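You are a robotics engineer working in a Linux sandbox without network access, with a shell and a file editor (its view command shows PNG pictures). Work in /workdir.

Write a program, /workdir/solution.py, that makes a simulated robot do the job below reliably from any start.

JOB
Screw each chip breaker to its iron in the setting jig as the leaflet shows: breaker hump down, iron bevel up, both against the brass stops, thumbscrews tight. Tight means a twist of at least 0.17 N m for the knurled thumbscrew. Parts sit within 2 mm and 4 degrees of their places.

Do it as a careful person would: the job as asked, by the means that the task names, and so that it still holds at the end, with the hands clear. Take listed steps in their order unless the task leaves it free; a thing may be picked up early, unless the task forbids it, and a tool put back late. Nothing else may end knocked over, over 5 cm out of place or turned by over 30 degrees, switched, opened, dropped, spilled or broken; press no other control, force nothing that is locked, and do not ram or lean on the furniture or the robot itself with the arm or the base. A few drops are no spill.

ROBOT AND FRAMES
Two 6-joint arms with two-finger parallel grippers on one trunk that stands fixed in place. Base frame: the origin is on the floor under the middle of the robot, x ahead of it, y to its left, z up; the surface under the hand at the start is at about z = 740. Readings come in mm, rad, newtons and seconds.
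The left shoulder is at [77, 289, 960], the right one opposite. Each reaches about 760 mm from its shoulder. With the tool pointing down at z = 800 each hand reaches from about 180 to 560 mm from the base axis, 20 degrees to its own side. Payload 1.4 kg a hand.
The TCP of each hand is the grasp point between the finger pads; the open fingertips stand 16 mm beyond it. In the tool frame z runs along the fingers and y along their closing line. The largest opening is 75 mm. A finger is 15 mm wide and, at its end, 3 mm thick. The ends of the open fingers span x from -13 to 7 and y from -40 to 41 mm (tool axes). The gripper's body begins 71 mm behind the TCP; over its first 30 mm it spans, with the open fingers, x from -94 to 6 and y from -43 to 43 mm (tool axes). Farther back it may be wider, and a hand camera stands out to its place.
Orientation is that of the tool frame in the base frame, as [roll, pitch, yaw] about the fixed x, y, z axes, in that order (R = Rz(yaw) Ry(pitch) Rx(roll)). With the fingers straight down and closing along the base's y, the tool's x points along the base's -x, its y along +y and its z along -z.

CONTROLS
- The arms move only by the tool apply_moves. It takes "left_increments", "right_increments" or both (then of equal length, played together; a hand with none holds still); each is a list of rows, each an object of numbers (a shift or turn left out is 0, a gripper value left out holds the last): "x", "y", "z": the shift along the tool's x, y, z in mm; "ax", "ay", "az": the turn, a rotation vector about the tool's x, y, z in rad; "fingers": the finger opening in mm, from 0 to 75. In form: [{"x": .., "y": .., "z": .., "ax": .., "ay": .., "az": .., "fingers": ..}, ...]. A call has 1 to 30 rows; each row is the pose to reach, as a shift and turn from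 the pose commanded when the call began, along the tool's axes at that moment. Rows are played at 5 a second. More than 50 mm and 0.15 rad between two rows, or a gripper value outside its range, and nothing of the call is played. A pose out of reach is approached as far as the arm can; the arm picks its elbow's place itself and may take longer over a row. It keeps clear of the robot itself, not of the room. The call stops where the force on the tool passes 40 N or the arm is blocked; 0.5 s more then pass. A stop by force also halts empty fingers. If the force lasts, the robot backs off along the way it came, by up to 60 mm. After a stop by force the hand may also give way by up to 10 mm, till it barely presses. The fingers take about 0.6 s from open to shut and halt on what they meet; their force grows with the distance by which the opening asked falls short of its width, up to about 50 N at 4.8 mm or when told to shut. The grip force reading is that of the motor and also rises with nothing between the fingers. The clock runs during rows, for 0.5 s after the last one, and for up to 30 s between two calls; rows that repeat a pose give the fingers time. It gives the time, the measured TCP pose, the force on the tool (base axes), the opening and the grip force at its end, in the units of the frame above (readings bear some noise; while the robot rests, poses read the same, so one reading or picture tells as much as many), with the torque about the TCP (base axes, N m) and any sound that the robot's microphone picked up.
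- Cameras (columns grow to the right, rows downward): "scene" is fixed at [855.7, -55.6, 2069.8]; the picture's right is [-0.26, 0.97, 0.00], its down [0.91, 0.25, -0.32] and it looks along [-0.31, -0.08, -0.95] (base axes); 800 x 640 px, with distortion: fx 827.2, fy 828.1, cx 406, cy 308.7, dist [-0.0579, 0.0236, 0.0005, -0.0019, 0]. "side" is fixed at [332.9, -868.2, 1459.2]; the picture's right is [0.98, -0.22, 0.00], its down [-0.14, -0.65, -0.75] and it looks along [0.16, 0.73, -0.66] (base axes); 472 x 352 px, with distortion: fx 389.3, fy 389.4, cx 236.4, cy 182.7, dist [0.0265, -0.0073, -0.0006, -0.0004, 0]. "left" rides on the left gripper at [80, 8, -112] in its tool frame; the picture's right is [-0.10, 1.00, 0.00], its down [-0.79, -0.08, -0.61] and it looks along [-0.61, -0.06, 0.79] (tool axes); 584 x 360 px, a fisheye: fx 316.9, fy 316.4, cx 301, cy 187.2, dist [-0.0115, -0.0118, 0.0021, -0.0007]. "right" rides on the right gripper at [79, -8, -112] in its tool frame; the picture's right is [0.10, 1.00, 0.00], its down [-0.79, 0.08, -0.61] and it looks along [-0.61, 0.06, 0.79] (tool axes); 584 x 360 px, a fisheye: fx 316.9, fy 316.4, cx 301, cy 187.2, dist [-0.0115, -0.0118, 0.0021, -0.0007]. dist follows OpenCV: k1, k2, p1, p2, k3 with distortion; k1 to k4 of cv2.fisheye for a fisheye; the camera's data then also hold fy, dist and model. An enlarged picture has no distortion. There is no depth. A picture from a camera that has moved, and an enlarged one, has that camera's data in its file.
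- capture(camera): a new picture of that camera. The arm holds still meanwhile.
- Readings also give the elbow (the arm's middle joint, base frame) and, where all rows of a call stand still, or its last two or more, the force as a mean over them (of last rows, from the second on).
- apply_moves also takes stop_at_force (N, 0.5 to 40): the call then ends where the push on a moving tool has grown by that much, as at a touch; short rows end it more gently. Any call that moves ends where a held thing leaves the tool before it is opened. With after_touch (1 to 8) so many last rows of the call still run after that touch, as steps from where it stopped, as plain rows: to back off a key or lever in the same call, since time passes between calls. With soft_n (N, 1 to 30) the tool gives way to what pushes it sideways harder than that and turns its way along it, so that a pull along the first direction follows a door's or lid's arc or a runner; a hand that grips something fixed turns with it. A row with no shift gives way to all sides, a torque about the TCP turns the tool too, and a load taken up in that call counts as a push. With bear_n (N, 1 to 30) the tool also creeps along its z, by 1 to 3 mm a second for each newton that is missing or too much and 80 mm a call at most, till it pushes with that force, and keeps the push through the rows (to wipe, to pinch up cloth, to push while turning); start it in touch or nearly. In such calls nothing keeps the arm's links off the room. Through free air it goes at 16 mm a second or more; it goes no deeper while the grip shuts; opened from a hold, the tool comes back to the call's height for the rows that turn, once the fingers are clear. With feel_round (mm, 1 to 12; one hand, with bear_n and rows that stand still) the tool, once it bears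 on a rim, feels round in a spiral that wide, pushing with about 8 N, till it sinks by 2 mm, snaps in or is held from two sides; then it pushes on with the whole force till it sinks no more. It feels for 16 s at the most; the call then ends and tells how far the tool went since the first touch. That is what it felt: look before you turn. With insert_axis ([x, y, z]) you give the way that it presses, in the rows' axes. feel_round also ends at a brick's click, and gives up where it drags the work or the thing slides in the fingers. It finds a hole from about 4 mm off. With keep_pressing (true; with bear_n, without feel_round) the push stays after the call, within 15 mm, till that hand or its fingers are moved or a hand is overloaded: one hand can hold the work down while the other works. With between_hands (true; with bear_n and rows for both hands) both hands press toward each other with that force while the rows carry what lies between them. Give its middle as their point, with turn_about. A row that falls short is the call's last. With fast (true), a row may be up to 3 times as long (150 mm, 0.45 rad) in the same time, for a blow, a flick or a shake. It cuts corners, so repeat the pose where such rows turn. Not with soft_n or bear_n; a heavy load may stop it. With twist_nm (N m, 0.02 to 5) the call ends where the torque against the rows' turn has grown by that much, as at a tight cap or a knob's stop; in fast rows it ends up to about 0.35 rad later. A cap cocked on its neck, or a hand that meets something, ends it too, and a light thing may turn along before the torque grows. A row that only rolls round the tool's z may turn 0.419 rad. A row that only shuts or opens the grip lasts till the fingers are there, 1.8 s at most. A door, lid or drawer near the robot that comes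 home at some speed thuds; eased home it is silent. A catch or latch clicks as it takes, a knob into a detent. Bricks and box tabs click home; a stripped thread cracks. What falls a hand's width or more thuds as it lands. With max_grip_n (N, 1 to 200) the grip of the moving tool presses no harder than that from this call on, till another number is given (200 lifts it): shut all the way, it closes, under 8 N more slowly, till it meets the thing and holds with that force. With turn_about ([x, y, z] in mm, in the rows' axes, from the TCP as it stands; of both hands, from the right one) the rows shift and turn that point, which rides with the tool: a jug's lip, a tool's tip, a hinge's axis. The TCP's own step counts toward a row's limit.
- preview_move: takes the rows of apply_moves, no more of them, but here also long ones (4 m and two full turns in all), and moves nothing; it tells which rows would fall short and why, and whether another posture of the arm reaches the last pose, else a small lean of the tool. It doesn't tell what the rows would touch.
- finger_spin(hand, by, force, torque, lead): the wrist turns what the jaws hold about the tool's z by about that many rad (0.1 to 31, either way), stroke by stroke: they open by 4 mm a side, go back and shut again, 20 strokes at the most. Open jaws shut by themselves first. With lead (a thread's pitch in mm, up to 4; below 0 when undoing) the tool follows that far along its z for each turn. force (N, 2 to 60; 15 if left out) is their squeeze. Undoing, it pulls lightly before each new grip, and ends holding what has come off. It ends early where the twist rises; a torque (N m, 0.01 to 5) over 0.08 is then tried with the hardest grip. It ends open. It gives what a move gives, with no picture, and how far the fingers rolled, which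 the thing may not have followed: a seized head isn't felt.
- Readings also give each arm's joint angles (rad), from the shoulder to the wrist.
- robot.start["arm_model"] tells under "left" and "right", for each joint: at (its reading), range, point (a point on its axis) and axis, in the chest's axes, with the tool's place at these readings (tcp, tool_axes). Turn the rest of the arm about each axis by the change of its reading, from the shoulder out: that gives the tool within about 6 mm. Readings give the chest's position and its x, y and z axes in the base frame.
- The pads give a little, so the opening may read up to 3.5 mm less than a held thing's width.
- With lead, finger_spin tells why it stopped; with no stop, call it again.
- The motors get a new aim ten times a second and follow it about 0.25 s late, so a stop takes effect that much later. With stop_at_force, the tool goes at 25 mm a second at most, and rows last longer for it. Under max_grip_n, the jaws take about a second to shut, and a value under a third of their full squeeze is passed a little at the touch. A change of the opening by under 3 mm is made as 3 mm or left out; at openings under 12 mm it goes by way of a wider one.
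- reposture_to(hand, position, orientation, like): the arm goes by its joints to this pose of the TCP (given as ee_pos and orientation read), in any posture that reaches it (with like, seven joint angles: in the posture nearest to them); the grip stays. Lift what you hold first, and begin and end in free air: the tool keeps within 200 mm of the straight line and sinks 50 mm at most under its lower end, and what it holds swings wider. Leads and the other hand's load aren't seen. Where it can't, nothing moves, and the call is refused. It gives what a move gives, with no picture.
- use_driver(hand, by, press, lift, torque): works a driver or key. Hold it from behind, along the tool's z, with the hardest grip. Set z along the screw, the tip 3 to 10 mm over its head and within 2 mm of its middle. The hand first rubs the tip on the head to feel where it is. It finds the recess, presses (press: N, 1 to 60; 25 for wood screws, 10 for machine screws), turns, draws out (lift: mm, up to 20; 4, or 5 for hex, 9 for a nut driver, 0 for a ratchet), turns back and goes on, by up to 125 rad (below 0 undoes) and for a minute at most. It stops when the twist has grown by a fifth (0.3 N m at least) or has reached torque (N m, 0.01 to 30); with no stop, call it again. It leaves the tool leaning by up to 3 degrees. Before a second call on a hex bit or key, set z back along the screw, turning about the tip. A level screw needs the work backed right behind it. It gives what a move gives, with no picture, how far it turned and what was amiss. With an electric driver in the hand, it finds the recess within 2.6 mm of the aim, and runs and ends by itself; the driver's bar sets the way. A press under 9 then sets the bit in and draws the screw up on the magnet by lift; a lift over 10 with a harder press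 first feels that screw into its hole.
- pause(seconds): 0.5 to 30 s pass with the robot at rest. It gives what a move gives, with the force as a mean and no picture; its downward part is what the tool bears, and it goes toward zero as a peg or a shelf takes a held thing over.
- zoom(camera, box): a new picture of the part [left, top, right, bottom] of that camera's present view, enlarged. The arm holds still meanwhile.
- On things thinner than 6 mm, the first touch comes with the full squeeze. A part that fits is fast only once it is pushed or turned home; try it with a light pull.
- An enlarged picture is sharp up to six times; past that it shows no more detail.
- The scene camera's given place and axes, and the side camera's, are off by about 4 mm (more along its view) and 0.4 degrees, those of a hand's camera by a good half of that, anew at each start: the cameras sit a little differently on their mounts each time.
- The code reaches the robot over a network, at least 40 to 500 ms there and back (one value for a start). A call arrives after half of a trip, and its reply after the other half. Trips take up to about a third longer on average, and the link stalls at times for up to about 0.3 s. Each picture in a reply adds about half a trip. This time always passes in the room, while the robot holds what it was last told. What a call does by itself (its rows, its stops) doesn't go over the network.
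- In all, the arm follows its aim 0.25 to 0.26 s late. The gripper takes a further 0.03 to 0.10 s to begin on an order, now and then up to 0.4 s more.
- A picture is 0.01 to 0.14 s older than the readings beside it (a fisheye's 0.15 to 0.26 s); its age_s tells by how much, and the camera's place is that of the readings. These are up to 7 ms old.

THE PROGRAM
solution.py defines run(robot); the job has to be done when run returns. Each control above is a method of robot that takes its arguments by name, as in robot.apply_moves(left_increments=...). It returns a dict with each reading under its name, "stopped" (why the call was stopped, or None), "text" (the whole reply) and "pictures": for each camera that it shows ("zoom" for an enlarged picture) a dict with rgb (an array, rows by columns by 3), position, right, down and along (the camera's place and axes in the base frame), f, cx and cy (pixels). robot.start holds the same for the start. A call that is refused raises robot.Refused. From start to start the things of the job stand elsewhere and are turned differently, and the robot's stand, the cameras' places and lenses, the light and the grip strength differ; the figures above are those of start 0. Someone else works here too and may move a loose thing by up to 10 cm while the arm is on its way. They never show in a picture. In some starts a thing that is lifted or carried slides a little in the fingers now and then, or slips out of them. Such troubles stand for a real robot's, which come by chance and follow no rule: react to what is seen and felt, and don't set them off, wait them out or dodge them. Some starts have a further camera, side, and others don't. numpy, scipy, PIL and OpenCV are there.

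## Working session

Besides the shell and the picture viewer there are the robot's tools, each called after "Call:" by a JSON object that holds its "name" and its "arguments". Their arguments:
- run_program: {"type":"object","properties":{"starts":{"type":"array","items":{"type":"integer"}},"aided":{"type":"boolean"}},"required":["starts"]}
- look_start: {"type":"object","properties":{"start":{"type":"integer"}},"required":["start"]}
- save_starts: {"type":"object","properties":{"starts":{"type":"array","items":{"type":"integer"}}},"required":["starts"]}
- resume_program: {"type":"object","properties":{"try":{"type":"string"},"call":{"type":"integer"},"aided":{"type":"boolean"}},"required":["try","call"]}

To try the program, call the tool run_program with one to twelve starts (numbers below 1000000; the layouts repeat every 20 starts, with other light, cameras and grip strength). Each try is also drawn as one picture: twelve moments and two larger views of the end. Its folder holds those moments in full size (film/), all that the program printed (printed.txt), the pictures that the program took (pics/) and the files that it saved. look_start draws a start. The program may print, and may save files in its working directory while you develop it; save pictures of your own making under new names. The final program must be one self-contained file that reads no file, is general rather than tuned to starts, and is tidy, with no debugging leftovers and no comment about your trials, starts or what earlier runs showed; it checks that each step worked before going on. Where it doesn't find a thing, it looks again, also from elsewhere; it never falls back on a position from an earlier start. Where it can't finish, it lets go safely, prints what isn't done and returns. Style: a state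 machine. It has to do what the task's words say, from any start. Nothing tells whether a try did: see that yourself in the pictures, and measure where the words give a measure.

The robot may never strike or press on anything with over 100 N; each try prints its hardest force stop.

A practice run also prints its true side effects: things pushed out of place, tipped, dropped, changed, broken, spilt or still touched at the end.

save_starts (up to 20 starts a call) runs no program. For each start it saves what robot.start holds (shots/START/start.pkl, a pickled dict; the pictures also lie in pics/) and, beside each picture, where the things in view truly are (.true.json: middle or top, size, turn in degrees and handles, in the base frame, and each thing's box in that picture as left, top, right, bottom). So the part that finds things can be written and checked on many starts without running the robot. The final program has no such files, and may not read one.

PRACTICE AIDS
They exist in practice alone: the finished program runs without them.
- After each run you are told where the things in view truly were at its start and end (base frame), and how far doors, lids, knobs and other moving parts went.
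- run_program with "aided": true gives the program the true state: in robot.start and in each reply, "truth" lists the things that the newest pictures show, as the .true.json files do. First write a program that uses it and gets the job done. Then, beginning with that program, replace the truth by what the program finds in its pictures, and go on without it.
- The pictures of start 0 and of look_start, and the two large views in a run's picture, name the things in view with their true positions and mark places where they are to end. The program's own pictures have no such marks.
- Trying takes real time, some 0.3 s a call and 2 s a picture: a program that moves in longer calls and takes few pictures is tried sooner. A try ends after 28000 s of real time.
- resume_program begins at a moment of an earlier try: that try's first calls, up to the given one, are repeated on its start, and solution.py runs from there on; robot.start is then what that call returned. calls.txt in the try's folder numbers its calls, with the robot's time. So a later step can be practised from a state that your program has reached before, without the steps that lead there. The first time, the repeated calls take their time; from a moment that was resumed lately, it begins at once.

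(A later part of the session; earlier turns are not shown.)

```bash
cd /workdir; cat src/c_things.py
```

```text
# ---------------------------------------------------------------------- plates and screws

Sighting = namedtuple("Sighting", "place rating")
LOOSE = spread_of(1.5, 1.5, 1.5, 1.5)


def joined(parts):
    return Edges(*(np.concatenate(each) for each in zip(*parts)))


def chosen(edges, keep):
    return Edges(*(each[keep] for each in edges))


def rim(corners, step=2.0):
    """Edge points along a level line of corners that has its thing on the left."""
    parts = []
    for start, end in zip(corners[:-1], corners[1:]):
        points = spaced(np.array(start, float), np.array(end, float), step, 1.0)
        along = np.tile(unit(np.subtract(end, start)), (len(points), 1))
        parts.append(Edges(points, along, np.cross(Z, along)))
    return joined(parts)


def arc(middle, radius, first=0.0, last=2 * np.pi, step=1.5):
    """Edge points on a level circle, rising outward."""
    angles = np.linspace(first, last, int((last - first) * radius / step) + 2)[1:-1]
    outward = np.stack([np.cos(angles), np.sin(angles), 0 * angles], -1)
    return Edges(middle + radius * outward, np.cross(Z, outward), outward)


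def gripping(yaw, lean, depth):
    """The hand with the middle of its fingertips so far past the origin."""
    return pose(hand_axes(yaw, lean)) @ shift(x=-1.0, z=depth - FINGERTIP)


class Thing:
    """A loose part of the job. Its place is None while it isn't known.

    Its holds are places of the hand in its own frame, a row for each way to hold it.
    """

    place, seated, idle = None, False, False

    def picked_up(self):
        self.seated = self.idle = False

    def visible(self, view, place, edges):
        points, rising = carry(place, edges.points), edges.rising @ place[:3, :3].T
        points = points + 0.4 * unit(view.place[:3, 3] - points)
        return chosen(edges, view.shows(points, self) & view.clear(points - 1.5 * rising, self))

    def measure(self, view, start, spread):
        """The thing's place by its edges, where the start is known to within a spread."""
        def sights_at(change):
            return [Sight(view, channel, self.visible(view, moved(start, change), edges),
                          lambda each: inverse(view.place) @ moved(start, each))
                    for channel, edges in self.outlines(view, moved(start, change))]

        fit = search_edges(sights_at, spread + LOOSE)
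        ray = np.r_[start[:3, 3] - view.place[:3, 3], 0, 0, 0] * self.SIZE_DOUBT
        noise = (np.linalg.inv(fit.information / 9 + np.linalg.inv(100 * LOOSE))
                 + np.outer(ray, ray) + spread_of(0.3, 0.3, 0.3, 0.3))
        weights = np.linalg.solve(spread + noise, fit.change)
        change = spread @ weights if fit.change @ weights < 25 else fit.change
        return Sighting(moved(start, change), fit.share * min(1, fit.matched / 30))


class Plate(Thing):
    """A breaker or an iron. Its frame lies in the middle of its top face, x toward its edge."""

    THICKNESS, HOLE_BACK, SIZE_DOUBT, GRIP_FORCE = 3.0, 75.0, 0.005, 200

    def __init__(self, bay, is_iron):
        self.bay, self.is_iron, self.width, self.opening = bay, is_iron, bay.width, bay.width + 14
        self.name = f"{bay.name} {'iron' if is_iron else 'chip breaker'}"
        self.front, half = (bay.iron_length if is_iron else 118.0) / 2, bay.width / 2
        front, (taper, inset) = self.front, (24, 10) if is_iron else (16, 8)
        side = [(-front, half - inset), (taper - front, half), (front, half)]
        self.body = Body([prism(side + [(x, -y) for x, y in side[::-1]], 2, -self.THICKNESS, 0)])
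        self.corners = self.body.prisms[0].corners
        self.seat = shift(bay.setback * is_iron - front - 0.4, bay.y,
                          BAR_TOP + self.THICKNESS * (1 + is_iron))

        flat = side[:2] + [(front - (6 if is_iron else 20), half)]
        rims = [rim([(x, y, 0) for x, y in flat[::-1]] + [(x, -y, 0) for x, y in flat])]
        if is_iron:
            back, mouth, gap = 36.25 - front, front - 34.0, 5.25
            rims += [arc((back, 0, 0), gap, np.pi / 2, 3 * np.pi / 2),
                     arc((mouth, 0, 0), 8.0, -2.3, 2.3),
                     rim([(back, gap, 0), (mouth - 6, gap, 0)]),
                     rim([(mouth - 6, -gap, 0), (back, -gap, 0)])]
        else:
            back, mouth, gap = front - self.HOLE_BACK, front - self.HOLE_BACK, 4.0
            rims.append(arc((back, 0, 0), gap))
        ends = ((front, -self.THICKNESS), (front - 6, 0)) if is_iron else ((front, 0),)
        self.rims = [joined(rims + [rim([(x, -half, z), (x, half, z)])]) for x, z in ends]

        def face(step):
            points = level_grid((-front, front), (-half, half), 0.0, step).reshape(-1, 3)
            x, y, _ = points.T
            slot = is_iron & (np.hypot(x - x.clip(back, mouth), y) < gap)
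            return points[(self.body.room(points) < 0.1) & ~slot]

        self.skin, self.dots = face(0.7), face(2.9)

        along, yaw, lean, depth = grid_of(
            np.arange(-44, 45, 4), (0, np.pi), np.array([-20, -10, 0, 10, 20, 28, 35, 42]) * DEG,
            (8.0, 5.5, 2.7))
        keep = (abs(along) < front - 24) & ((depth > 3) | (abs(lean) < 0.2))
        depth = np.where(depth > 3, depth, depth - 6 * abs(np.sin(lean)))
        self.holds = (shift(along, 0, -depth) @ gripping(yaw, lean, 0))[keep, None]
        self.hold_costs = ((along / 30) ** 2 + 2 * (lean - 12 * DEG) ** 2
                           + np.interp(depth, (2.7, 5.5, 8), (7, 0.5, 0)))[keep]

    def outlines(self, view, place):
        eye = carry(inverse(place), view.place[:3, 3])
        bevel_hidden = self.is_iron and eye[2] < (self.front - 6 - eye[0]) / 2
        return [(view.steel, self.rims[int(bevel_hidden)])]

    def resting(self, place, ground):
        """Where the plate comes to lie when it is let down at a place."""
        level = pose(turn_about(Z, np.arctan2(place[1, 0], place[0, 0])), place[:3, 3] * (1, 1, 0))
        hump = np.maximum(3 - abs(self.dots[:, 0] - self.front + 10) / 3, 0) * (not self.is_iron)
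        under = self.dots + np.outer(ground.at(carry(level, self.dots), -2) + hump, Z)
        planes = ConvexHull(np.r_[under, [-100 * Z]]).equations
        planes = planes[planes[:, 2] > 0.3]
        plane = planes[np.argmin(-planes[:, 3] / planes[:, 2])]
        return level @ pose(turn(np.cross(Z, plane[:3])), (self.THICKNESS - plane[3] / plane[2]) * Z)

    def guesses(self, view, ground):
        """Places where the view shows steel of about the plate's shape."""
        step, height, middle = 2.0, 19.0, int(self.front / 2) + 7
        grid = level_grid((-450, 120), (-500, 500), height, step)
        points = grid.reshape(-1, 3)
        seen = view.frames(points) & (points[:, 0] > TABLE_EDGE_X) & (points[:, 0] < 60)
        seen[seen] = view.clear(points[seen], self)
        steel = np.float32(np.clip(view.plan(view.steel, grid) / 15, -1, 1) * seen.reshape(len(grid), -1))
        inside = np.zeros((2 * middle + 1,) * 2, np.float32)
        inside[tuple(np.int32(np.round(self.skin[:, :2] / step + middle)).T)] = 1
        around = cv2.dilate(inside, np.ones((5, 5))) - inside
        pattern, found = inside / inside.sum() - around / around.sum(), []
        for degrees in range(0, 360, 3):
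            turned = cv2.warpAffine(pattern, cv2.getRotationMatrix2D((middle, middle), degrees, 1),
                                    pattern.shape)
            _, score, _, (column, row) = cv2.minMaxLoc(cv2.matchTemplate(steel, turned, cv2.TM_CCORR))
            found.append((score, pose(turn_about(Z, degrees * DEG), grid[row + middle, column + middle])))
        places, eye = [], view.place[:3, 3]
        for score, place in sorted(found, key=lambda each: -each[0]):
            if score > 0.8 and all(np.dot(apart(place, other), (1, 60)) > 25 for other in places):
                places.append(place)
        for place in places[:3]:
            ray = place[:3, 3] - eye
            rise = self.resting(place, ground)[2, 3] - height
            yield self.resting(pose(position=ray * rise / ray[2]) @ place, ground)

    def sighting(self, view, ground, near=None):
        """The best match of the lying plate in a view: near a place, or else anywhere."""
        guesses = self.guesses(view, ground) if near is None else [self.resting(near, ground)]
        best = Sighting(None, 0.0)
        for guess in guesses:
            place, rating = self.measure(view, guess, spread_of(3, 0.3, 0.3, 2))
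            rating -= max(0, abs(place[2, 3] - self.resting(place, ground)[2, 3]) - 4) / 15
            best = max(best, Sighting(place, rating), key=lambda each: each.rating)
        return best

    def lies_firmly(self, places, ground):
        """Lets level places down on the station; tells which are then borne all round."""
        points = carry(places, self.dots)
        tops = ground.at(points, 4).max(1)
        borne = abs(STATION_RELIEF.at(points) - tops[:, None]) < 0.3
        quarters = [(borne & (self.dots[:, :2] * signs > 7).all(1)).any(1)
                    for signs in product((1, -1), (1, -1))]
        places[:, 2, 3] = tops + self.THICKNESS
        return np.all(quarters, 0) & (points[..., 0].min(1) > TABLE_EDGE_X - 30)

    def rests(self, ground):
        """Raised places where the plate may be laid down for a new hold."""
        found = []
        for yaw in np.arange(8) * np.pi / 4:
            x, y = grid_of(np.arange(-270, -20, 15), np.arange(-280, 270, 15))
            places = shift(x, y) @ pose(turn_about(Z, yaw))
            for place in places[self.lies_firmly(places, ground) & (places[:, 2, 3] > JIG_TOP + 4)]:
                if place[2, 3] < 40 and all(np.dot(apart(place, other), (1, 60)) > 40 for other in found):
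                    found.append(place)
        return found


class Screw(Thing):
    """A thumbscrew. Its frame lies in the middle of its head, z pointing away from the shank."""

    RADIUS, HALF_HEAD, SHANK_RADIUS, TIP, GRIP_FORCE = 11.25, 5.0, 3.8, 12.3, 30
    PITCH, TURNS, TIGHT_HEIGHT = 1.0, 3.0, 35.0
    TILTS = np.array([0, 45, 90, 180]) * DEG
    name, width, opening = "thumbscrew", 2 * RADIUS, 35.0
    bay, turns, tight = None, 0.0, False

    def __init__(self):
        def rings(radius, heights):
            return np.concatenate([arc(z * Z, radius, step=0.7).points for z in heights])

        ends = (self.HALF_HEAD, -self.HALF_HEAD)
        self.body = Body([prism(arc(0 * Z, self.RADIUS + 0.6, step=6).points[:, :2], 2, *ends[::-1]),
                          box(-4, 4, -4, 4, -self.TIP, -self.HALF_HEAD)])
        self.corners = np.r_[rings(self.RADIUS, ends)[::7], rings(self.SHANK_RADIUS, [-self.TIP])[::4]]
        self.skin = np.concatenate([rings(self.RADIUS, np.arange(-5, 5, 0.7)),
                                    rings(self.SHANK_RADIUS, np.arange(-self.TIP, -5, 0.7))]
                                   + [rings(radius, ends) for radius in np.arange(0.5, 11, 0.7)])
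        self.lines, self.parts = self.outline()
        lean, depth = grid_of(np.arange(-135, 180, 7.5) * DEG, (5.0, 3.0, 1.5))
        self.holds = gripping(np.arange(36) * 10 * DEG, lean[:, None], depth[:, None])
        self.hold_costs = np.interp(depth, (1.5, 3, 5), (1, 0.3, 0))

    def picked_up(self):
        super().picked_up()
        self.bay, self.turns = None, 0.0

    def attitudes(self, count):
        """The ways a screw lies: on its shank, its head's face, its rim, or rim and shank."""
        azimuth, tilt = grid_of(np.arange(count) * 2 * np.pi / count, self.TILTS[1:3])
        return np.r_[turn_about(Y, self.TILTS[::3]), turn_about(Z, azimuth) @ turn_about(Y, tilt)]

    def resting_heights(self, places, ground):
        points = carry(places, self.corners)
        return places[..., 2, 3] + (ground.at(points, -3) - points[..., 2]).max(-1)

    def outline(self):
        """The lines seen of a screw from its +x side and above, each with the brass on its left."""
        def half(radius, z, first, count=14):
            angles = (first + np.linspace(0, 180, count + 1)) * DEG
            return np.stack([radius * np.cos(angles), radius * np.sin(angles), z + 0 * angles], -1)

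        def flank(radius, top, bottom):
            arch = half(radius, bottom, -90, int(radius * 1.3))
            return np.r_[np.linspace(arch[0] + (top - bottom) * Z, arch[0], 4, endpoint=False), arch,
                         np.linspace(arch[-1], arch[-1] + (top - bottom) * Z, 5)[1:]]

        top, bottom = self.HALF_HEAD, 0.6 - self.HALF_HEAD
        lines = (half(self.RADIUS, top, 90), flank(self.RADIUS, top, bottom), half(self.RADIUS, top, -90),
                  flank(self.SHANK_RADIUS, bottom, -self.TIP))
        return (np.concatenate([np.stack([line[:-1], line[1:]]) for line in lines], 1),
                np.concatenate([[index] * (len(line) - 1) for index, line in enumerate(lines)]))

    def evidence(self, portrait, places, width):
        """How well a portrait bears out each place: in mm of outline, and as a share of it."""
        middle, axis = places[:, :3, 3], places[:, :3, 2]
        sight = unit(portrait.eye - middle)
        rise = dot(axis, sight)[:, None]
        up, slant = axis * np.sign(rise), np.sqrt(np.maximum(1 - rise ** 2, 0))
        across = unit(np.cross(up, sight))
        crease, shank = self.parts == 2, self.parts == 3
        lines = self.lines[:, None] * np.where(shank, np.sign(rise), 1)[..., None]
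        starts, ends = middle[:, None] + lines @ np.stack([np.cross(across, up), across, up], 1)
        brass, colour, length = portrait.steps(starts, ends, width)
        x, y, z = self.lines.mean(0).T
        on_head = shank & (np.hypot(x - (self.HALF_HEAD + z) * slant / (abs(rise) + 1e-6), y) < self.RADIUS)
        length *= ~(on_head & (rise > 0)) * np.where(crease, np.minimum(x * slant / 3, 1), 1)
        colour = colour / (colour + 12)
        seen = np.where(crease | on_head, colour, 0.75 * brass / (abs(brass) + 8) + 0.35 * colour)
        return (length * (seen - 0.4)).sum(1), (length * seen).sum(1) / np.maximum(length.sum(1), 35)

    def best_place(self, portrait, places, spread, doubt):
        """Breeds places from the likeliest so far, by ever smaller changes drawn from a spread."""
        chance, root = np.random.default_rng(0), np.linalg.cholesky(spread)
        for step, width in enumerate((1.5, 1.0, 1.0, 0.6, 0.6, 0.45, 0.45, 0.45)):
            scores = self.evidence(portrait, places, width)[0] - doubt(places)
            best = places[np.argsort(-scores)[:25]]
            changes = 0.8 * 0.7 ** step * chance.normal(size=(250, 6)) @ root.T
            places = np.r_[best, moved(np.repeat(best, 10, 0), changes)]
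        return Sighting(best[0], self.evidence(portrait, best[:1], 0.45)[1][0])

    def measure(self, view, start, spread):
        """The screw's place by its outline, where the start is known to within a spread."""
        def doubt(places):
            changes = change_between(start, places)
            return 0.5 * dot(changes @ np.linalg.inv(spread), changes)

        changes = np.random.default_rng(0).normal(size=(600, 6)) @ np.linalg.cholesky(spread).T
        return self.best_place(Portrait(view, start[:3, 3], self), moved(start, changes), spread, doubt)

    def spots(self, view, ground):
        """Where patches of brass of about a screw's size lie that aren't accounted for."""
        mask = cv2.morphologyEx(np.uint8(blurred(view.brass, 1.0) > 22), cv2.MORPH_OPEN, np.ones((3, 3)))
        _, _, stats, middles = cv2.connectedComponentsWithStats(mask)
        eye = view.place[:3, 3]
        known = [each.place[:3, 3] for each in view.things
                 if isinstance(each, Screw) and each is not self and each.place is not None]
        for area, middle in zip(stats[1:, cv2.CC_STAT_AREA], middles[1:]):
            ray = view.ray(middle)
            line = eye + np.outer((np.arange(55.0, 3, -1) - eye[2]) / min(ray[2], -0.1), ray)
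            spot = line[np.argmax(line[:, 2] <= ground.at(line, -3) + 12)]
            area = area * (np.linalg.norm(spot - eye) / view.lens["f"]) ** 2
            if (80 < area < 1400 and TABLE_EDGE_X < spot[0] < 60 and abs(spot[1]) < NEIGHBOURS_Y
                    and STATION.stuff[STATION.hit(eye, ray[None])[1][0]] != BRASS
                    and all(np.linalg.norm(line - each, axis=1).min() > 12 for each in known)):
                yield spot

    def sighting(self, view, ground, near):
        """The best match of the screw in a view, lying in any way near a place."""
        def doubt(places):
            tilts = np.arccos(places[:, 2, 2].clip(-1, 1))
            odd = abs(tilts[:, None] - self.TILTS).min(1) / (2.5 * DEG)
            afloat = (places[:, 2, 3] - self.resting_heights(places, ground)) / 1.0
            return np.log(1 + odd ** 2) + 1.5 * np.log(1 + afloat ** 2)

        portrait = Portrait(view, near[:3, 3], self)
        spots = near[:3, 3] + level_grid((-8, 9), (-8, 9), 0.0, 2.0).reshape(-1, 3) @ portrait.axes
        attitudes = np.r_[self.attitudes(16), near[None, :3, :3]]
        places = pose(attitudes[:, None], spots).reshape(-1, 4, 4)
        rays = places[:, :3, 3] - portrait.eye
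        rise = self.resting_heights(places, ground) - places[:, 2, 3]
        places[:, :3, 3] += rays * (rise / rays[:, 2])[:, None]
        upright = places[:, 2, 2] > 0.99
        along = np.r_[3 * portrait.axes[2], 0, 0, 0]
        spread = spread_of(1.2, 1.0, 5, 10) + np.outer(along, along)
        found = [self.best_place(portrait, places[keep], spread, doubt) for keep in (upright, ~upright)]
        return max(found, key=lambda each: self.evidence(portrait, each.place[None], 0.45)[0]
                   - doubt(each.place[None]))

    def rests(self, ground):
        """Free places where the screw may be set down for a new hold."""
        spots = level_grid((-315, -235), (-180, 181), 0.0, 15.0).reshape(-1, 3)
        spots = spots[ground.at(spots, 28) < 1]
        found = [pose(position=hole + self.TIP * Z) for hole in HOLDER_HOLES
                 if ground.at(hole, 25) < HOLDER_TOP + 1]
        for spot in spots[np.linspace(0, len(spots) - 1, min(4, len(spots))).astype(int)]:
            places = pose(np.delete(self.attitudes(4), 1, 0), spot)
            places[:, 2, 3] = self.resting_heights(places, ground)
            found += list(places)
        return found
```

```bash
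cd /workdir; cat src/d_arm.py src/e_bench.py
```

```text
# ----------------------------------------------------------------------------------- arms

UPPER_ARM, FOREARM, SHOULDER_OUT, WRIST_LINK = 264.0, 252.3, 20.0, 73.8
WRIST_IN_TOOL = np.array([-44.0, 0.0, -166.5])
ERROR_SPREAD = np.r_[[0.05] * 6, [0.02] * 4, [15] * 3, [0.005] * 3, [3] * 3, [0.006] * 3]
LOCAL_SPREAD = np.r_[[1.0] * 3, [0.3 * DEG] * 3]
TRAIL_RANGE = np.array([(-4, -4, -2, -0.04, -0.04, -0.04), (4, 4, 14, 0.04, 0.04, 0.04)])
GENTLE_BEND = 0.022
Posture = namedtuple("Posture", "joints margin points axes")


def posture(place, foot):
    """The joints that bring the tool to a place (base frame), and the room left to their ends."""
    tool_x, tool_y, tool_z = np.moveaxis(place[..., :3, :3], -1, 0)
    wrist = place[..., :3, :3] @ WRIST_IN_TOOL + place[..., :3, 3] - foot
    out = unit(wrist * (1, 1, 0))
    side = np.cross(Z, out)
    pitch = np.arctan2(dot(tool_z, out), -tool_z[..., 2])
    swing = np.arcsin(np.clip(dot(tool_z, side), -1, 1))
    cos, sin = np.cos(pitch)[..., None], np.sin(pitch)[..., None]
    swing_axis = out * cos + Z * sin
    roll = np.arctan2(dot(swing_axis, tool_y), -dot(swing_axis, tool_x))
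    knuckle = wrist - WRIST_LINK * (out * sin - Z * cos)
    ahead, up = dot(knuckle, out) - SHOULDER_OUT, knuckle[..., 2]
    span = np.hypot(ahead, up)
    elbow = np.arccos(np.clip((span ** 2 - UPPER_ARM ** 2 - FOREARM ** 2)
                              / (2 * UPPER_ARM * FOREARM), -1, 1))
    shoulder = np.arctan2(ahead, up) - np.arctan2(FOREARM * np.sin(elbow),
                                                  UPPER_ARM + FOREARM * np.cos(elbow))
    bend = np.pi - pitch - shoulder - elbow
    angles = [1.536 - abs(bend - 0.24), 2.059 - abs(roll), 2.7 - elbow, 1.5 - abs(swing)]
    margin = np.minimum(UPPER_ARM + FOREARM - span, 150 * np.min(angles, 0))
    root = SHOULDER_OUT * out
    middle = root + UPPER_ARM * (out * np.sin(shoulder)[..., None] + Z * np.cos(shoulder)[..., None])
    heading = np.arctan2(out[..., 1], out[..., 0])
    return Posture(np.stack([heading, shoulder, elbow, bend, swing, roll], -1), margin,
                   foot + np.stack([0 * root, root, middle, knuckle, wrist, wrist], -2),
                   np.stack([Z + 0 * out, side, side, side, swing_axis, tool_z], -2))


def joint_slopes(place, stance):
    """How the tool shifts and turns with each joint."""
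    lever = place[..., None, :3, 3] - stance.points
    return np.swapaxes(np.concatenate([np.cross(stance.axes, lever), stance.axes], -1), -1, -2)


def error_slopes(place, foot):
    """How the tool strays from its reading with joint offsets, sag, and the arm's two ends."""
    stance = posture(place, foot)
    joints = joint_slopes(place, stance)
    weight_at = place[..., :3, :3] @ (-44, 0, -100) + place[..., :3, 3]
    load = dot(np.cross(weight_at[..., None, :] - stance.points, -Z), stance.axes) / 300
    ends = np.zeros(place.shape[:-2] + (6, 12))
    ends[..., :3, 0:3] = ends[..., 3:, 3:6] = np.eye(3)
    ends[..., :3, 3:6] = np.cross((place[..., :3, 3] - foot)[..., None, :], np.eye(3))
    ends[..., :3, 6:9] = ends[..., 3:, 9:12] = place[..., :3, :3]
    return np.concatenate([joints, (joints * load[..., None, :])[..., 1:5], ends], -1)


def split_yaw(rotation, near):
    """A tool's yaw, within half a turn of near, and the rest of its turn from pointing down."""
    yaw = np.arctan2(-rotation[1, 0] - rotation[0, 1], rotation[1, 1] - rotation[0, 0])
    yaw = near + (yaw - near + np.pi) % (2 * np.pi) - np.pi
    return yaw, turn_vector(hand_axes(yaw).T @ rotation)


class Arm:
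    """One arm with its camera. Places are the true ones, in the station's frame."""

    def __init__(self, robot, name):
        start = robot.start
        self.robot, self.name = robot, name
        self.side = 1 if name == "left" else -1
        self.foot = np.add(start["chest position"],
                           np.multiply(start["arm_model"][name]["point"][0], (1, 1, 0)))
        self.station = np.eye(4)
        self.take(start)
        self.command = self.read
        self.mount = inverse(self.read) @ camera_place(start["pictures"][name])
        self.wood = None
        self.error = np.zeros(len(ERROR_SPREAD) + 6)
        self.doubt = np.diag(np.r_[ERROR_SPREAD, LOCAL_SPREAD] ** 2)
        self.learnt_at = posture(self.read, self.foot).joints

    def take(self, reply):
        """Notes the readings of a reply."""
        def reading(key):
            return np.array(reply[f"{self.name}_{key}"], float)

        self.read = pose(Rotation.from_euler("xyz", reading("orientation")).as_matrix(),
                         reading("ee_pos"))
        self.opening = float(reading("grip_width"))
        self.force, self.torque = reading("force"), reading("wrist_torque")

    def kinship(self, read):
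        """How much of the last picture's local error still holds at a reading."""
        gap = posture(read, self.foot).joints - self.learnt_at
        return np.exp(-np.linalg.norm(gap, axis=-1) / 0.8)

    def stray(self, read):
        return (error_slopes(read, self.foot) @ self.error[:-6]
                + self.kinship(read)[..., None] * self.error[-6:])

    @property
    def place(self):
        return inverse(self.station) @ moved(self.read, self.stray(self.read))

    def as_read(self, place, rounds=3):
        """What the arm reads when its tool is at a place."""
        read = true = self.station @ place
        for _ in range(rounds):
            read = moved(true, -self.stray(read))
        return read

    def leeway(self, read):
        """How far a reading is from the end of the arm's reach and from the robot's deck."""
        return np.minimum(posture(read, self.foot).margin, 2 * deck_room(read))

    def margin(self, place):
        return np.minimum(self.leeway(self.as_read(place, 1)), 2 * deck_room(self.station @ place))

    def learn(self, view):
        """Finds the view's true place by the station's edges, and the arm's error by that."""
        keep = np.r_[np.ones(len(ERROR_SPREAD)), [self.kinship(self.read) * 0.98] * 6]
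        error, doubt = self.error * keep, self.doubt * np.outer(keep, keep)
        doubt[-6:, -6:] += np.diag(LOCAL_SPREAD ** 2 * (1 - keep[-6:] ** 2))
        slopes = (np.kron(np.eye(2), self.station[:3, :3].T)
                  @ np.c_[error_slopes(self.read, self.foot), np.eye(6)])
        spread = slopes @ doubt @ slopes.T
        fit = match_station(view, self.place, spread + np.diag(LOCAL_SPREAD ** 2) / 2)
        if fit.matched >= 40 and fit.share >= 0.45:
            gain = doubt @ slopes.T @ np.linalg.inv(spread)
            left = np.linalg.inv(np.linalg.inv(spread) + fit.information)
            self.error = error + gain @ fit.change
            self.doubt = doubt - gain @ (spread - left) @ gain.T
            self.learnt_at = posture(self.read, self.foot).joints
            seen = self.station @ view.place @ inverse(self.mount)
            self.error[-6:] += change_between(self.station @ self.place, seen)
            if self.wood is None:
                self.wood = view.wood = view.wood_colour()
            return True
        view.place = self.place @ self.mount
        return False

    def view(self, things):
        """A picture of the hand's camera, taken once the arm has come to rest."""
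        self.take(self.robot.pause(seconds=0.5))
        picture = self.robot.capture(camera=self.name)["pictures"][self.name]
        own = [(hand_body(self.opening), inverse(self.mount)), (DECK, inverse(self.read @ self.mount))]
        return View(picture, self.name, self.place @ self.mount, own, things, self.wood)

    def route(self, start, goal, pace):
        """Readings along the way between two, a row apart, with a soft start and end."""
        ends = (start, goal)
        (yaw, tilt), (end_yaw, end_tilt) = (
            split_yaw(end[:3, :3], posture(end, self.foot).joints[0]) for end in ends)
        step = goal[:3, 3] - start[:3, 3]
        angle = np.hypot(end_yaw - yaw, np.linalg.norm(end_tilt - tilt))
        count = int(np.ceil(1.4 * max(np.linalg.norm(step) / pace, angle / 0.14, 1)))
        time = np.arange(1, count + 1) / count
        part = 0.4 * time + 0.3 * (1 - np.cos(np.pi * time))
        axes = hand_axes(yaw + part * (end_yaw - yaw)) @ turn(tilt + np.outer(part, end_tilt - tilt))
        line = start[:3, 3] + np.outer(part, step)
        inward = unit((self.foot - line) * (1, 1, 0)) * np.sin(np.pi * part)[:, None]
        needed = min(8, *(self.leeway(end) - 1 for end in ends))
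        routes = [pose(axes, line + bulge * inward) for bulge in (0, 10, 20, 40, -20, -40, 70)
                  if abs(bulge) <= 3 * count]
        route = max(routes, key=lambda route: min(self.leeway(route).min(), needed))
        return self.eased(np.r_[[start], route], max(GENTLE_BEND, pace / 250))

    def rows_needed(self, path, bend):
        """For each step of a path: the rows that keep shoulder, elbow and wrist to a bend a row."""
        joints = posture(path, self.foot).joints[:, 1:4]
        return np.maximum(abs(np.diff(joints, axis=0)).max(1) / bend, 1)

    def eased(self, path, bend):
        """A path, less its start, slowed where the joints would be too quick to keep to it."""
        rows = np.r_[0, np.cumsum(self.rows_needed(path, bend))]
        times = np.interp(np.linspace(0, rows[-1], round(rows[-1]) + 1)[1:], rows, range(len(path)))
        steps = np.minimum(np.int32(times), len(path) - 2)
        return np.array([moved(path[step], (time - step) * change_between(*path[step:step + 2]))
                         for step, time in zip(steps, times)])

    def play(self, commands, fingers=None, **options):
        """Sends the tool through some commanded poses; tells why it was stopped, if so."""
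        steps = []
        for last, command in zip([self.command] + commands, commands):
            change = change_between(last, command)
            count = int(max(np.divide(apart(last, command), (48, 0.148)))) + 1
            steps += [moved(last, change * (index + 1) / count) for index in range(count)]
        for first in range(0, len(steps), 30):
            some = np.array(steps[first:first + 30])
            rows = [dict(zip(("x", "y", "z", "ax", "ay", "az"), row))
                    for row in change_between(np.eye(4), inverse(self.command) @ some).tolist()]
            if fingers is not None:
                rows[0]["fingers"] = float(fingers)
            reply = self.robot.apply_moves(**{f"{self.name}_increments": rows}, **options)
            self.take(reply)
            strayed = np.dot(apart(self.read, some[-1]), (1, 100)) > 8 and "out of reach" in reply["text"]
            self.command = self.read if reply["stopped"] or strayed else some[-1]
            if reply["stopped"] or strayed:
                return reply["stopped"] or "out of reach"
        return None

    def follow(self, readings, fingers=None, **options):
        """Leads the tool through some readings, allowing for how far it trails its command."""
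        trail = change_between(self.read, self.command).clip(*TRAIL_RANGE)
        commands = list(moved(readings, trail))
        return self.play(commands + commands[-1:], fingers, **options)

    def trace(self, places, **options):
        """Leads the tool gently along some places, bearing on what it holds as it does at the first."""
        path = self.as_read(places)
        lead = change_between(path[0], self.command)
        return self.play(list(moved(self.eased(path, GENTLE_BEND), lead)), **options)

    def go_read(self, goals, fingers=None, pace=35.0):
        if self.leeway(np.array(goals)).min() < 0:
            raise Trouble(f"the {self.name} arm can't reach that far")
        routes = [self.route(start, goal, pace) for start, goal in zip([self.read] + goals, goals)]
        stopped = self.follow(np.concatenate(routes), fingers)
        if stopped:
            raise Trouble(f"the {self.name} arm didn't get there: {stopped}")

    def go(self, *places, fingers=None, pace=35.0):
        self.go_read([self.as_read(place) for place in places], fingers, pace)

    def settle(self, place, within=0.7, tries=3):
        """Takes out what the soft joints leave between the tool and a place."""
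        for _ in range(tries):
            miss = change_between(self.read, self.as_read(place))
            if np.linalg.norm(miss * (1, 1, 1, 80, 80, 80)) < within:
                break
            self.play([moved(self.command, 0.6 * miss)] * 2)

    def grip(self, opening, force=200):
        self.play([self.command] * 4, opening, max_grip_n=force)

    def raised(self, place, height):
        """A place lifted to a height, and drawn in as far as the arm's reach then asks."""
        inward = unit((carry(inverse(self.station), self.foot) - place[:3, 3]) * (1, 1, 0))
        places = pose(position=np.outer((0, 5, 10, 20, 30, 45, 60, -15, -30), inward)
                      + max(height - place[2, 3], 0) * Z) @ place
        return places[np.minimum(self.margin(places), 6).argmax()]

    @property
    def parking(self):
        """The reading at which the arm is out of the way and out of the scene camera's view."""
        return pose(hand_axes(45 * DEG * self.side), (240, 470 * self.side, 1000))

# ---------------------------------------------------------------- the bench and the plans

HOVER, FOUND, STROKE_STEP = 30.0, 0.62, 6 * DEG
Move = namedtuple("Move", "cost thing arm hand goal way")
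Stroke = namedtuple("Stroke", "cost arm lean depth yaws")


def clearance(places, points, ground):
    """From 0 to 3: how far the hand's points stay off the station and the things on it."""
    spots = carry(places, points)
    heights = spots[..., 2] - np.clip(0.12 * (8 - points[:, 2]), 0, 8)
    grade = sum((heights >= ground.at(spots, reach) - 0.1).all(-1) for reach in (1, 3, 5))
    return grade * (LEAFLET.room(carry(places, OPEN_HAND)).min(-1) > 8)


def effort(arm, hands, points, ground):
    """What it costs to have the hand at each of some places: little with room and reach to spare."""
    cost = np.full(hands.shape[:-2], np.inf)
    fit = (hands[..., 2, 2] < -0.66) & (abs(hands[..., 2, 1]) < 0.36)
    fit[fit] = posture(arm.station @ hands[fit], arm.foot).margin > -25
    if fit.any():
        cost[fit] = np.array([np.inf, 2.0, 0.5, 0])[clearance(hands[fit], points, ground)]
        fit = np.isfinite(cost)
    if fit.any():
        margin = np.minimum(arm.margin(hands[fit]), arm.margin(shift(z=HOVER) @ hands[fit]) + 4)
        cost[fit] += (np.where(margin < 8, np.inf, np.interp(margin, (8, 16, 35), (2, 0.6, 0)))
                      + 15 * hands[fit][:, 2, 1] ** 2 + 12 * (1 + hands[fit][:, 2, 2]) ** 2)
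    return cost


def turning(screw, yaws, lean, depth):
    """The hand on an upright screw whose head is at a point."""
    return pose(position=screw) @ gripping(yaws, lean, depth)


class Bench:
    """What is known of the table, and the ways to look at it and to move over it."""

    def __init__(self, robot):
        self.robot, self.station, self.scene = robot, None, None
        self.arms = [Arm(robot, name) for name in ("left", "right")]
        self.breakers, self.irons = ([Plate(bay, is_iron) for bay in BAYS] for is_iron in (False, True))
        self.screws = [Screw() for _ in BAYS]
        self.things = self.irons[::-1] + self.breakers[::-1] + self.screws
        self.held = self.in_hand = None
        self.chance = np.random.default_rng(1)

    def ground(self, but=None):
        """The relief of the station and of the things known to lie on it."""
        skins = [carry(thing.place, thing.skin) for thing in self.things
                 if thing.place is not None and thing not in (but, self.held)]
        return STATION_RELIEF.with_points(np.concatenate(skins)) if skins else STATION_RELIEF

    def hole(self, bay):
        """The place of a screw that stands on the first turn of the thread in a bay's breaker."""
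        breaker = self.breakers[BAYS.index(bay)]
        middle = carry(breaker.seat, (breaker.front - Plate.HOLE_BACK) * X)
        return shift(*middle[:2], Screw.TIGHT_HEIGHT + Screw.TURNS * Screw.PITCH)

    # moving

    def travel(self, arm, goal, fingers=None):
        """Up, across and down to a place, as low as is clear, with the other arm out of the way."""
        for other in self.arms:
            if other is not arm:
                self.park(other)
        points = hand_points(arm.opening, max(arm.opening, fingers or 0))
        if self.held:
            points = np.r_[points, carry(self.in_hand, self.held.skin[::40])]
        ground, start = self.ground(), arm.place
        for height in min(start[2, 3], goal[2, 3]) + np.array([0, 10, 20, 35, 55, 80, 110, 150, 200]):
            first, last = arm.raised(start, height), arm.raised(goal, height)
            route = arm.route(arm.as_read(first), arm.as_read(last), 25.0)
            spots = carry(inverse(arm.station) @ moved(route, arm.stray(route)), points)
            spare = 6 + np.minimum(0.08 * np.linalg.norm(route[:, :3, 3] - arm.read[:3, 3], axis=1), 14)
            if ((spots[..., 2] - ground.at(spots, 10)).min(1) > spare).all() and (
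                    LEAFLET.room(spots).min() > 3
                    and arm.leeway(route).min() > min(0, arm.leeway(arm.read))):
                break
        else:
            raise Trouble(f"no clear way for the {arm.name} arm")
        if apart(start, first)[0] > 4:
            arm.go(first, pace=25)
        arm.go(last, fingers=fingers)
        if apart(last, goal)[0] > 1:
            arm.go(goal, pace=20)

    def park(self, arm):
        if apart(arm.read, arm.parking)[0] > 40:
            if self.station is not None and arm.place[2, 3] < 150:
                arm.go(arm.raised(arm.place, 170), pace=25)
            arm.go_read([arm.parking], fingers=60)

    # looking

    def look(self, arm):
        """A picture of a hand's camera, which also tells where that hand truly is."""
        if self.held:
            self.held.place = arm.place @ self.in_hand
        view = arm.view(self.things)
        view.matched = arm.learn(view)
        if self.held:
            self.held.place = arm.place @ self.in_hand
        return view

    def viewpoint(self, arm, spot, gap):
        """A place of the hand from which its camera sees a spot and the jig, a new one each time."""
        yaw, lean, gaps = grid_of(np.arange(-180, 180, 15) * DEG, np.array([-10, 5, 20, 32, 42]) * DEG,
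                                  (gap, gap - 30, gap + 40))
        hands, points = pose(hand_axes(yaw, lean), spot) @ shift(z=-gaps), hand_points(60, 60)
        marks = carry(inverse(hands @ arm.mount), STATION_EDGES[0][::25])
        share = (abs(marks[..., :2]) < marks[..., 2:] * (1.1, 0.55)).all(-1).mean(1)
        target, ground, lowest = carry(self.station, spot - 30 * X), self.ground(), carry(hands, points)
        blocked = DECK.hit(target, (self.station @ hands @ arm.mount)[:, :3, 3] - target)[0] < 1
        blocked |= (lowest[..., 2] - ground.at(lowest, 10)).min(1) < 25
        cost = (effort(arm, hands, points, ground) - 2 * np.sqrt(share) + abs(gaps - gap) / 60
                + 1.2 * self.chance.random(len(hands)) + np.where(blocked, np.inf, 0))
        return cost.min() + (apart(arm.read, arm.parking)[0] < 40), arm, hands[cost.argmin()]

    def tour(self, spots, arms=None, gap=110.0):
        """Views of the hands' cameras at those of some spots that one can be pointed at."""
        for spot in spots:
            cost, arm, hand = min((self.viewpoint(arm, spot, gap) for arm in arms or self.arms),
                                  key=lambda option: option[0])
            if np.isfinite(cost):
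                self.travel(arm, hand)
                yield self.look(arm)

    def overview(self):
        """A picture of the scene camera with both arms parked. The first finds the station."""
        for arm in self.arms:
            self.park(arm)
        picture = self.robot.capture(camera="scene")["pictures"]["scene"]
        camera, pivot = camera_place(picture), pose(position=STATION_MIDDLE)
        if self.scene is None:
            views = [View(picture, "scene", inverse(guess) @ camera) for guess in station_guesses(picture)]
            fits = [match_station(view, pivot, spread_of(4, 8, 0.6, 1.2)) for view in views]
            fit, view = max(zip(fits, views), key=lambda each: each[0].matched)
            if fit.share < 0.3:
                raise Trouble("the setting jig isn't to be seen")
            station = camera @ inverse(view.place)
            self.station = pose(turn_about(Z, turn_vector(station[:3, :3])[2]),
                                (*station[:2, 3], TABLE_HEIGHT))
            for arm in self.arms:
                arm.station = self.station
            self.scene = (view.place @ inverse(camera), view.wood_colour())
        return View(picture, "scene", self.scene[0] @ camera, (), self.things, self.scene[1])

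    def enlarged(self, view, spot, radius):
        """A closer look at a part of a view that is still the camera's present one."""
        picture = self.robot.zoom(camera=view.camera, box=view.box_round(spot, radius))["pictures"]["zoom"]
        swing = pose(camera_place(view.lens)[:3, :3].T @ camera_place(picture)[:3, :3])
        own = [(body, inverse(swing) @ place) for body, place in view.own]
        return View(picture, view.camera, view.place @ swing, own, self.things, view.wood)

    def sighting(self, thing, view, near=None):
        """The best match of a lying thing in a view: near a place, or else anywhere."""
        ground, best = self.ground(but=thing), Sighting(None, 0.0)
        if isinstance(thing, Plate):
            return thing.sighting(view, ground, near)
        for place in [pose(position=spot) for spot in thing.spots(view, ground)] if near is None else [near]:
            if best.rating < FOUND and view.frames(place[:3, 3]):
                closer = self.enlarged(view, place[:3, 3], 30)
                for hole in (self.hole(iron.bay) for iron in self.irons if iron.seated):
                    if apart(hole, place)[0] < 12:
                        best = thing.measure(closer, shift(z=-1.5) @ hole, spread_of(1, 1.5, 3, 1))
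                if best.rating < FOUND + 0.1:
                    best = thing.sighting(closer, ground, place)
        return best

    def notice(self, view, things):
        """Looks in a view for those of some things whose place isn't known."""
        for thing in things:
            if thing.place is None and view.wood is not None:
                sighting = self.sighting(thing, view)
                if sighting.rating > FOUND:
                    thing.place = sighting.place

    # planning

    def efforts(self, thing, place, ground):
        """The cost of each arm's every way to hold the thing at a place, and the hand's places."""
        hands, points = place @ thing.holds, hand_points(thing.width, thing.opening)
        costs = np.stack([effort(arm, hands, points, ground) for arm in self.arms])
        return costs.min(2), hands[np.arange(len(hands)), costs.argmin(2)]

    def next_move(self, thing, goals, wavering=0.0):
        """The first move of the best plan that brings a thing to one of some goals."""
        ground = self.ground(but=thing)
        places = [thing.place] + list(goals)
        costs, hands = zip(*(self.efforts(thing, place, ground) for place in places))
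        own = thing.hold_costs + wavering * self.chance.random(costs[0].shape)
        costs, drags = np.array(costs), []
        if (costs[0] + costs[1:] + own).min() > 3:
            drags = self.drags(thing, ground) if isinstance(thing, Plate) else []
            places += thing.rests(ground) + [drag.goal for drag in drags]
            costs = np.r_[costs, np.reshape([self.efforts(thing, place, ground)[0]
                                             for place in places[len(costs):]], (-1, *own.shape))]
        to_go = np.full(len(places), np.inf)
        for _ in range(3):
            to_go[1:1 + len(goals)] = 0
            ends = costs + to_go[:, None, None] + own
            ends[len(places) - len(drags):] = np.inf
            to_go = 3 + (costs + ends.min(0)).min((1, 2))
        totals = costs[0] + ends[1:]
        goal, arm, way = np.unravel_index(totals.argmin(), totals.shape)
        moves = [Move(totals.min(), thing, self.arms[arm], hands[0][arm, way], places[goal + 1], way)]
        moves += [drag._replace(cost=drag.cost + rest - 3)
                  for drag, rest in zip(drags, to_go[len(places) - len(drags):])]
        return min(moves, key=lambda move: move.cost)

    @staticmethod
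    def adjusted(move, planned):
        """The move with its hand carried along to where the thing has now been seen."""
        thing = move.thing
        change = change_between(planned, thing.place)
        if isinstance(thing, Screw):
            change[3:] = np.cross(planned[:3, 2], thing.place[:3, 2])
        return move._replace(hand=moved(planned, change) @ inverse(planned) @ move.hand)

    def drags(self, plate, ground):
        """Moves that draw a plate toward the robot under the fingertips, over what it lies on."""
        aside, yaw, lean = grid_of((-12, 0, 12), np.arange(-45, 46, 15) * DEG,
                                   np.array([10, 20, 28, 35, 42]) * DEG)
        spots = carry(plate.place, np.outer(aside, Y))
        hands = pose(hand_axes(yaw, lean), spots + Z) @ shift(x=-7.0, z=-FINGERTIP)
        points, moves = hand_points(30, 30), []
        for arm in self.arms:
            start = effort(arm, hands, points, ground) + yaw ** 2 + abs(aside) / 40
            for distance in np.arange(15, 200, 15):
                goal = shift(x=-distance) @ plate.place
                firm = plate.lies_firmly(goal[None].copy(), ground)[0]
                if not firm or ground.at(carry(goal, plate.dots), 8).max() > goal[2, 3] - 1.5:
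                    break
                cost = start + effort(arm, shift(x=-distance) @ hands, points, ground) / 2
                if np.isfinite(cost.min()) and distance >= 30:
                    moves.append(Move(1 + cost.min() / 2 + distance / 200, plate, arm,
                                      hands[cost.argmin()], goal, None))
        return moves

    def best_stroke(self, screw, wavering=0.0):
        """The arm, lean and sweep of the hand with which a screw in the jig is best turned."""
        ground, options = self.ground(but=screw), [Stroke(np.inf, None, 0, 0, [])]
        head = np.r_[screw.place[:2, 3], Screw.TIGHT_HEIGHT]
        points = hand_points(screw.width, screw.opening)
        for arm, lean in product(self.arms, np.array([12, 20, 27, 33, 38, 43]) * DEG):
            depth = (4.6 - 6 * np.sin(lean)) / np.cos(lean)
            heading = posture(self.station @ turning(head, 0, lean, depth), arm.foot).joints[0]
            yaws = heading + np.arange(18, -19, -1) * STROKE_STEP
            hands = turning(head + Z, yaws, lean, depth)
            costs = effort(arm, hands, points, ground)
            rows = arm.rows_needed(arm.as_read(hands), GENTLE_BEND)
            for first, count in product(range(len(yaws)), range(5, 21, 2)):
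                if first + count < len(yaws) and rows[first:first + count].sum() < 30:
                    sweep = slice(first, first + count + 1)
                    cost = ((20 + rows[first:first + count].sum()) / count + costs[sweep].max() / 2
                            + abs(yaws[sweep].mean() - heading) / 3)
                    options.append(Stroke(cost + wavering * self.chance.random(), arm, lean, depth,
                                          yaws[sweep]))
        return min(options, key=lambda option: option.cost)
```

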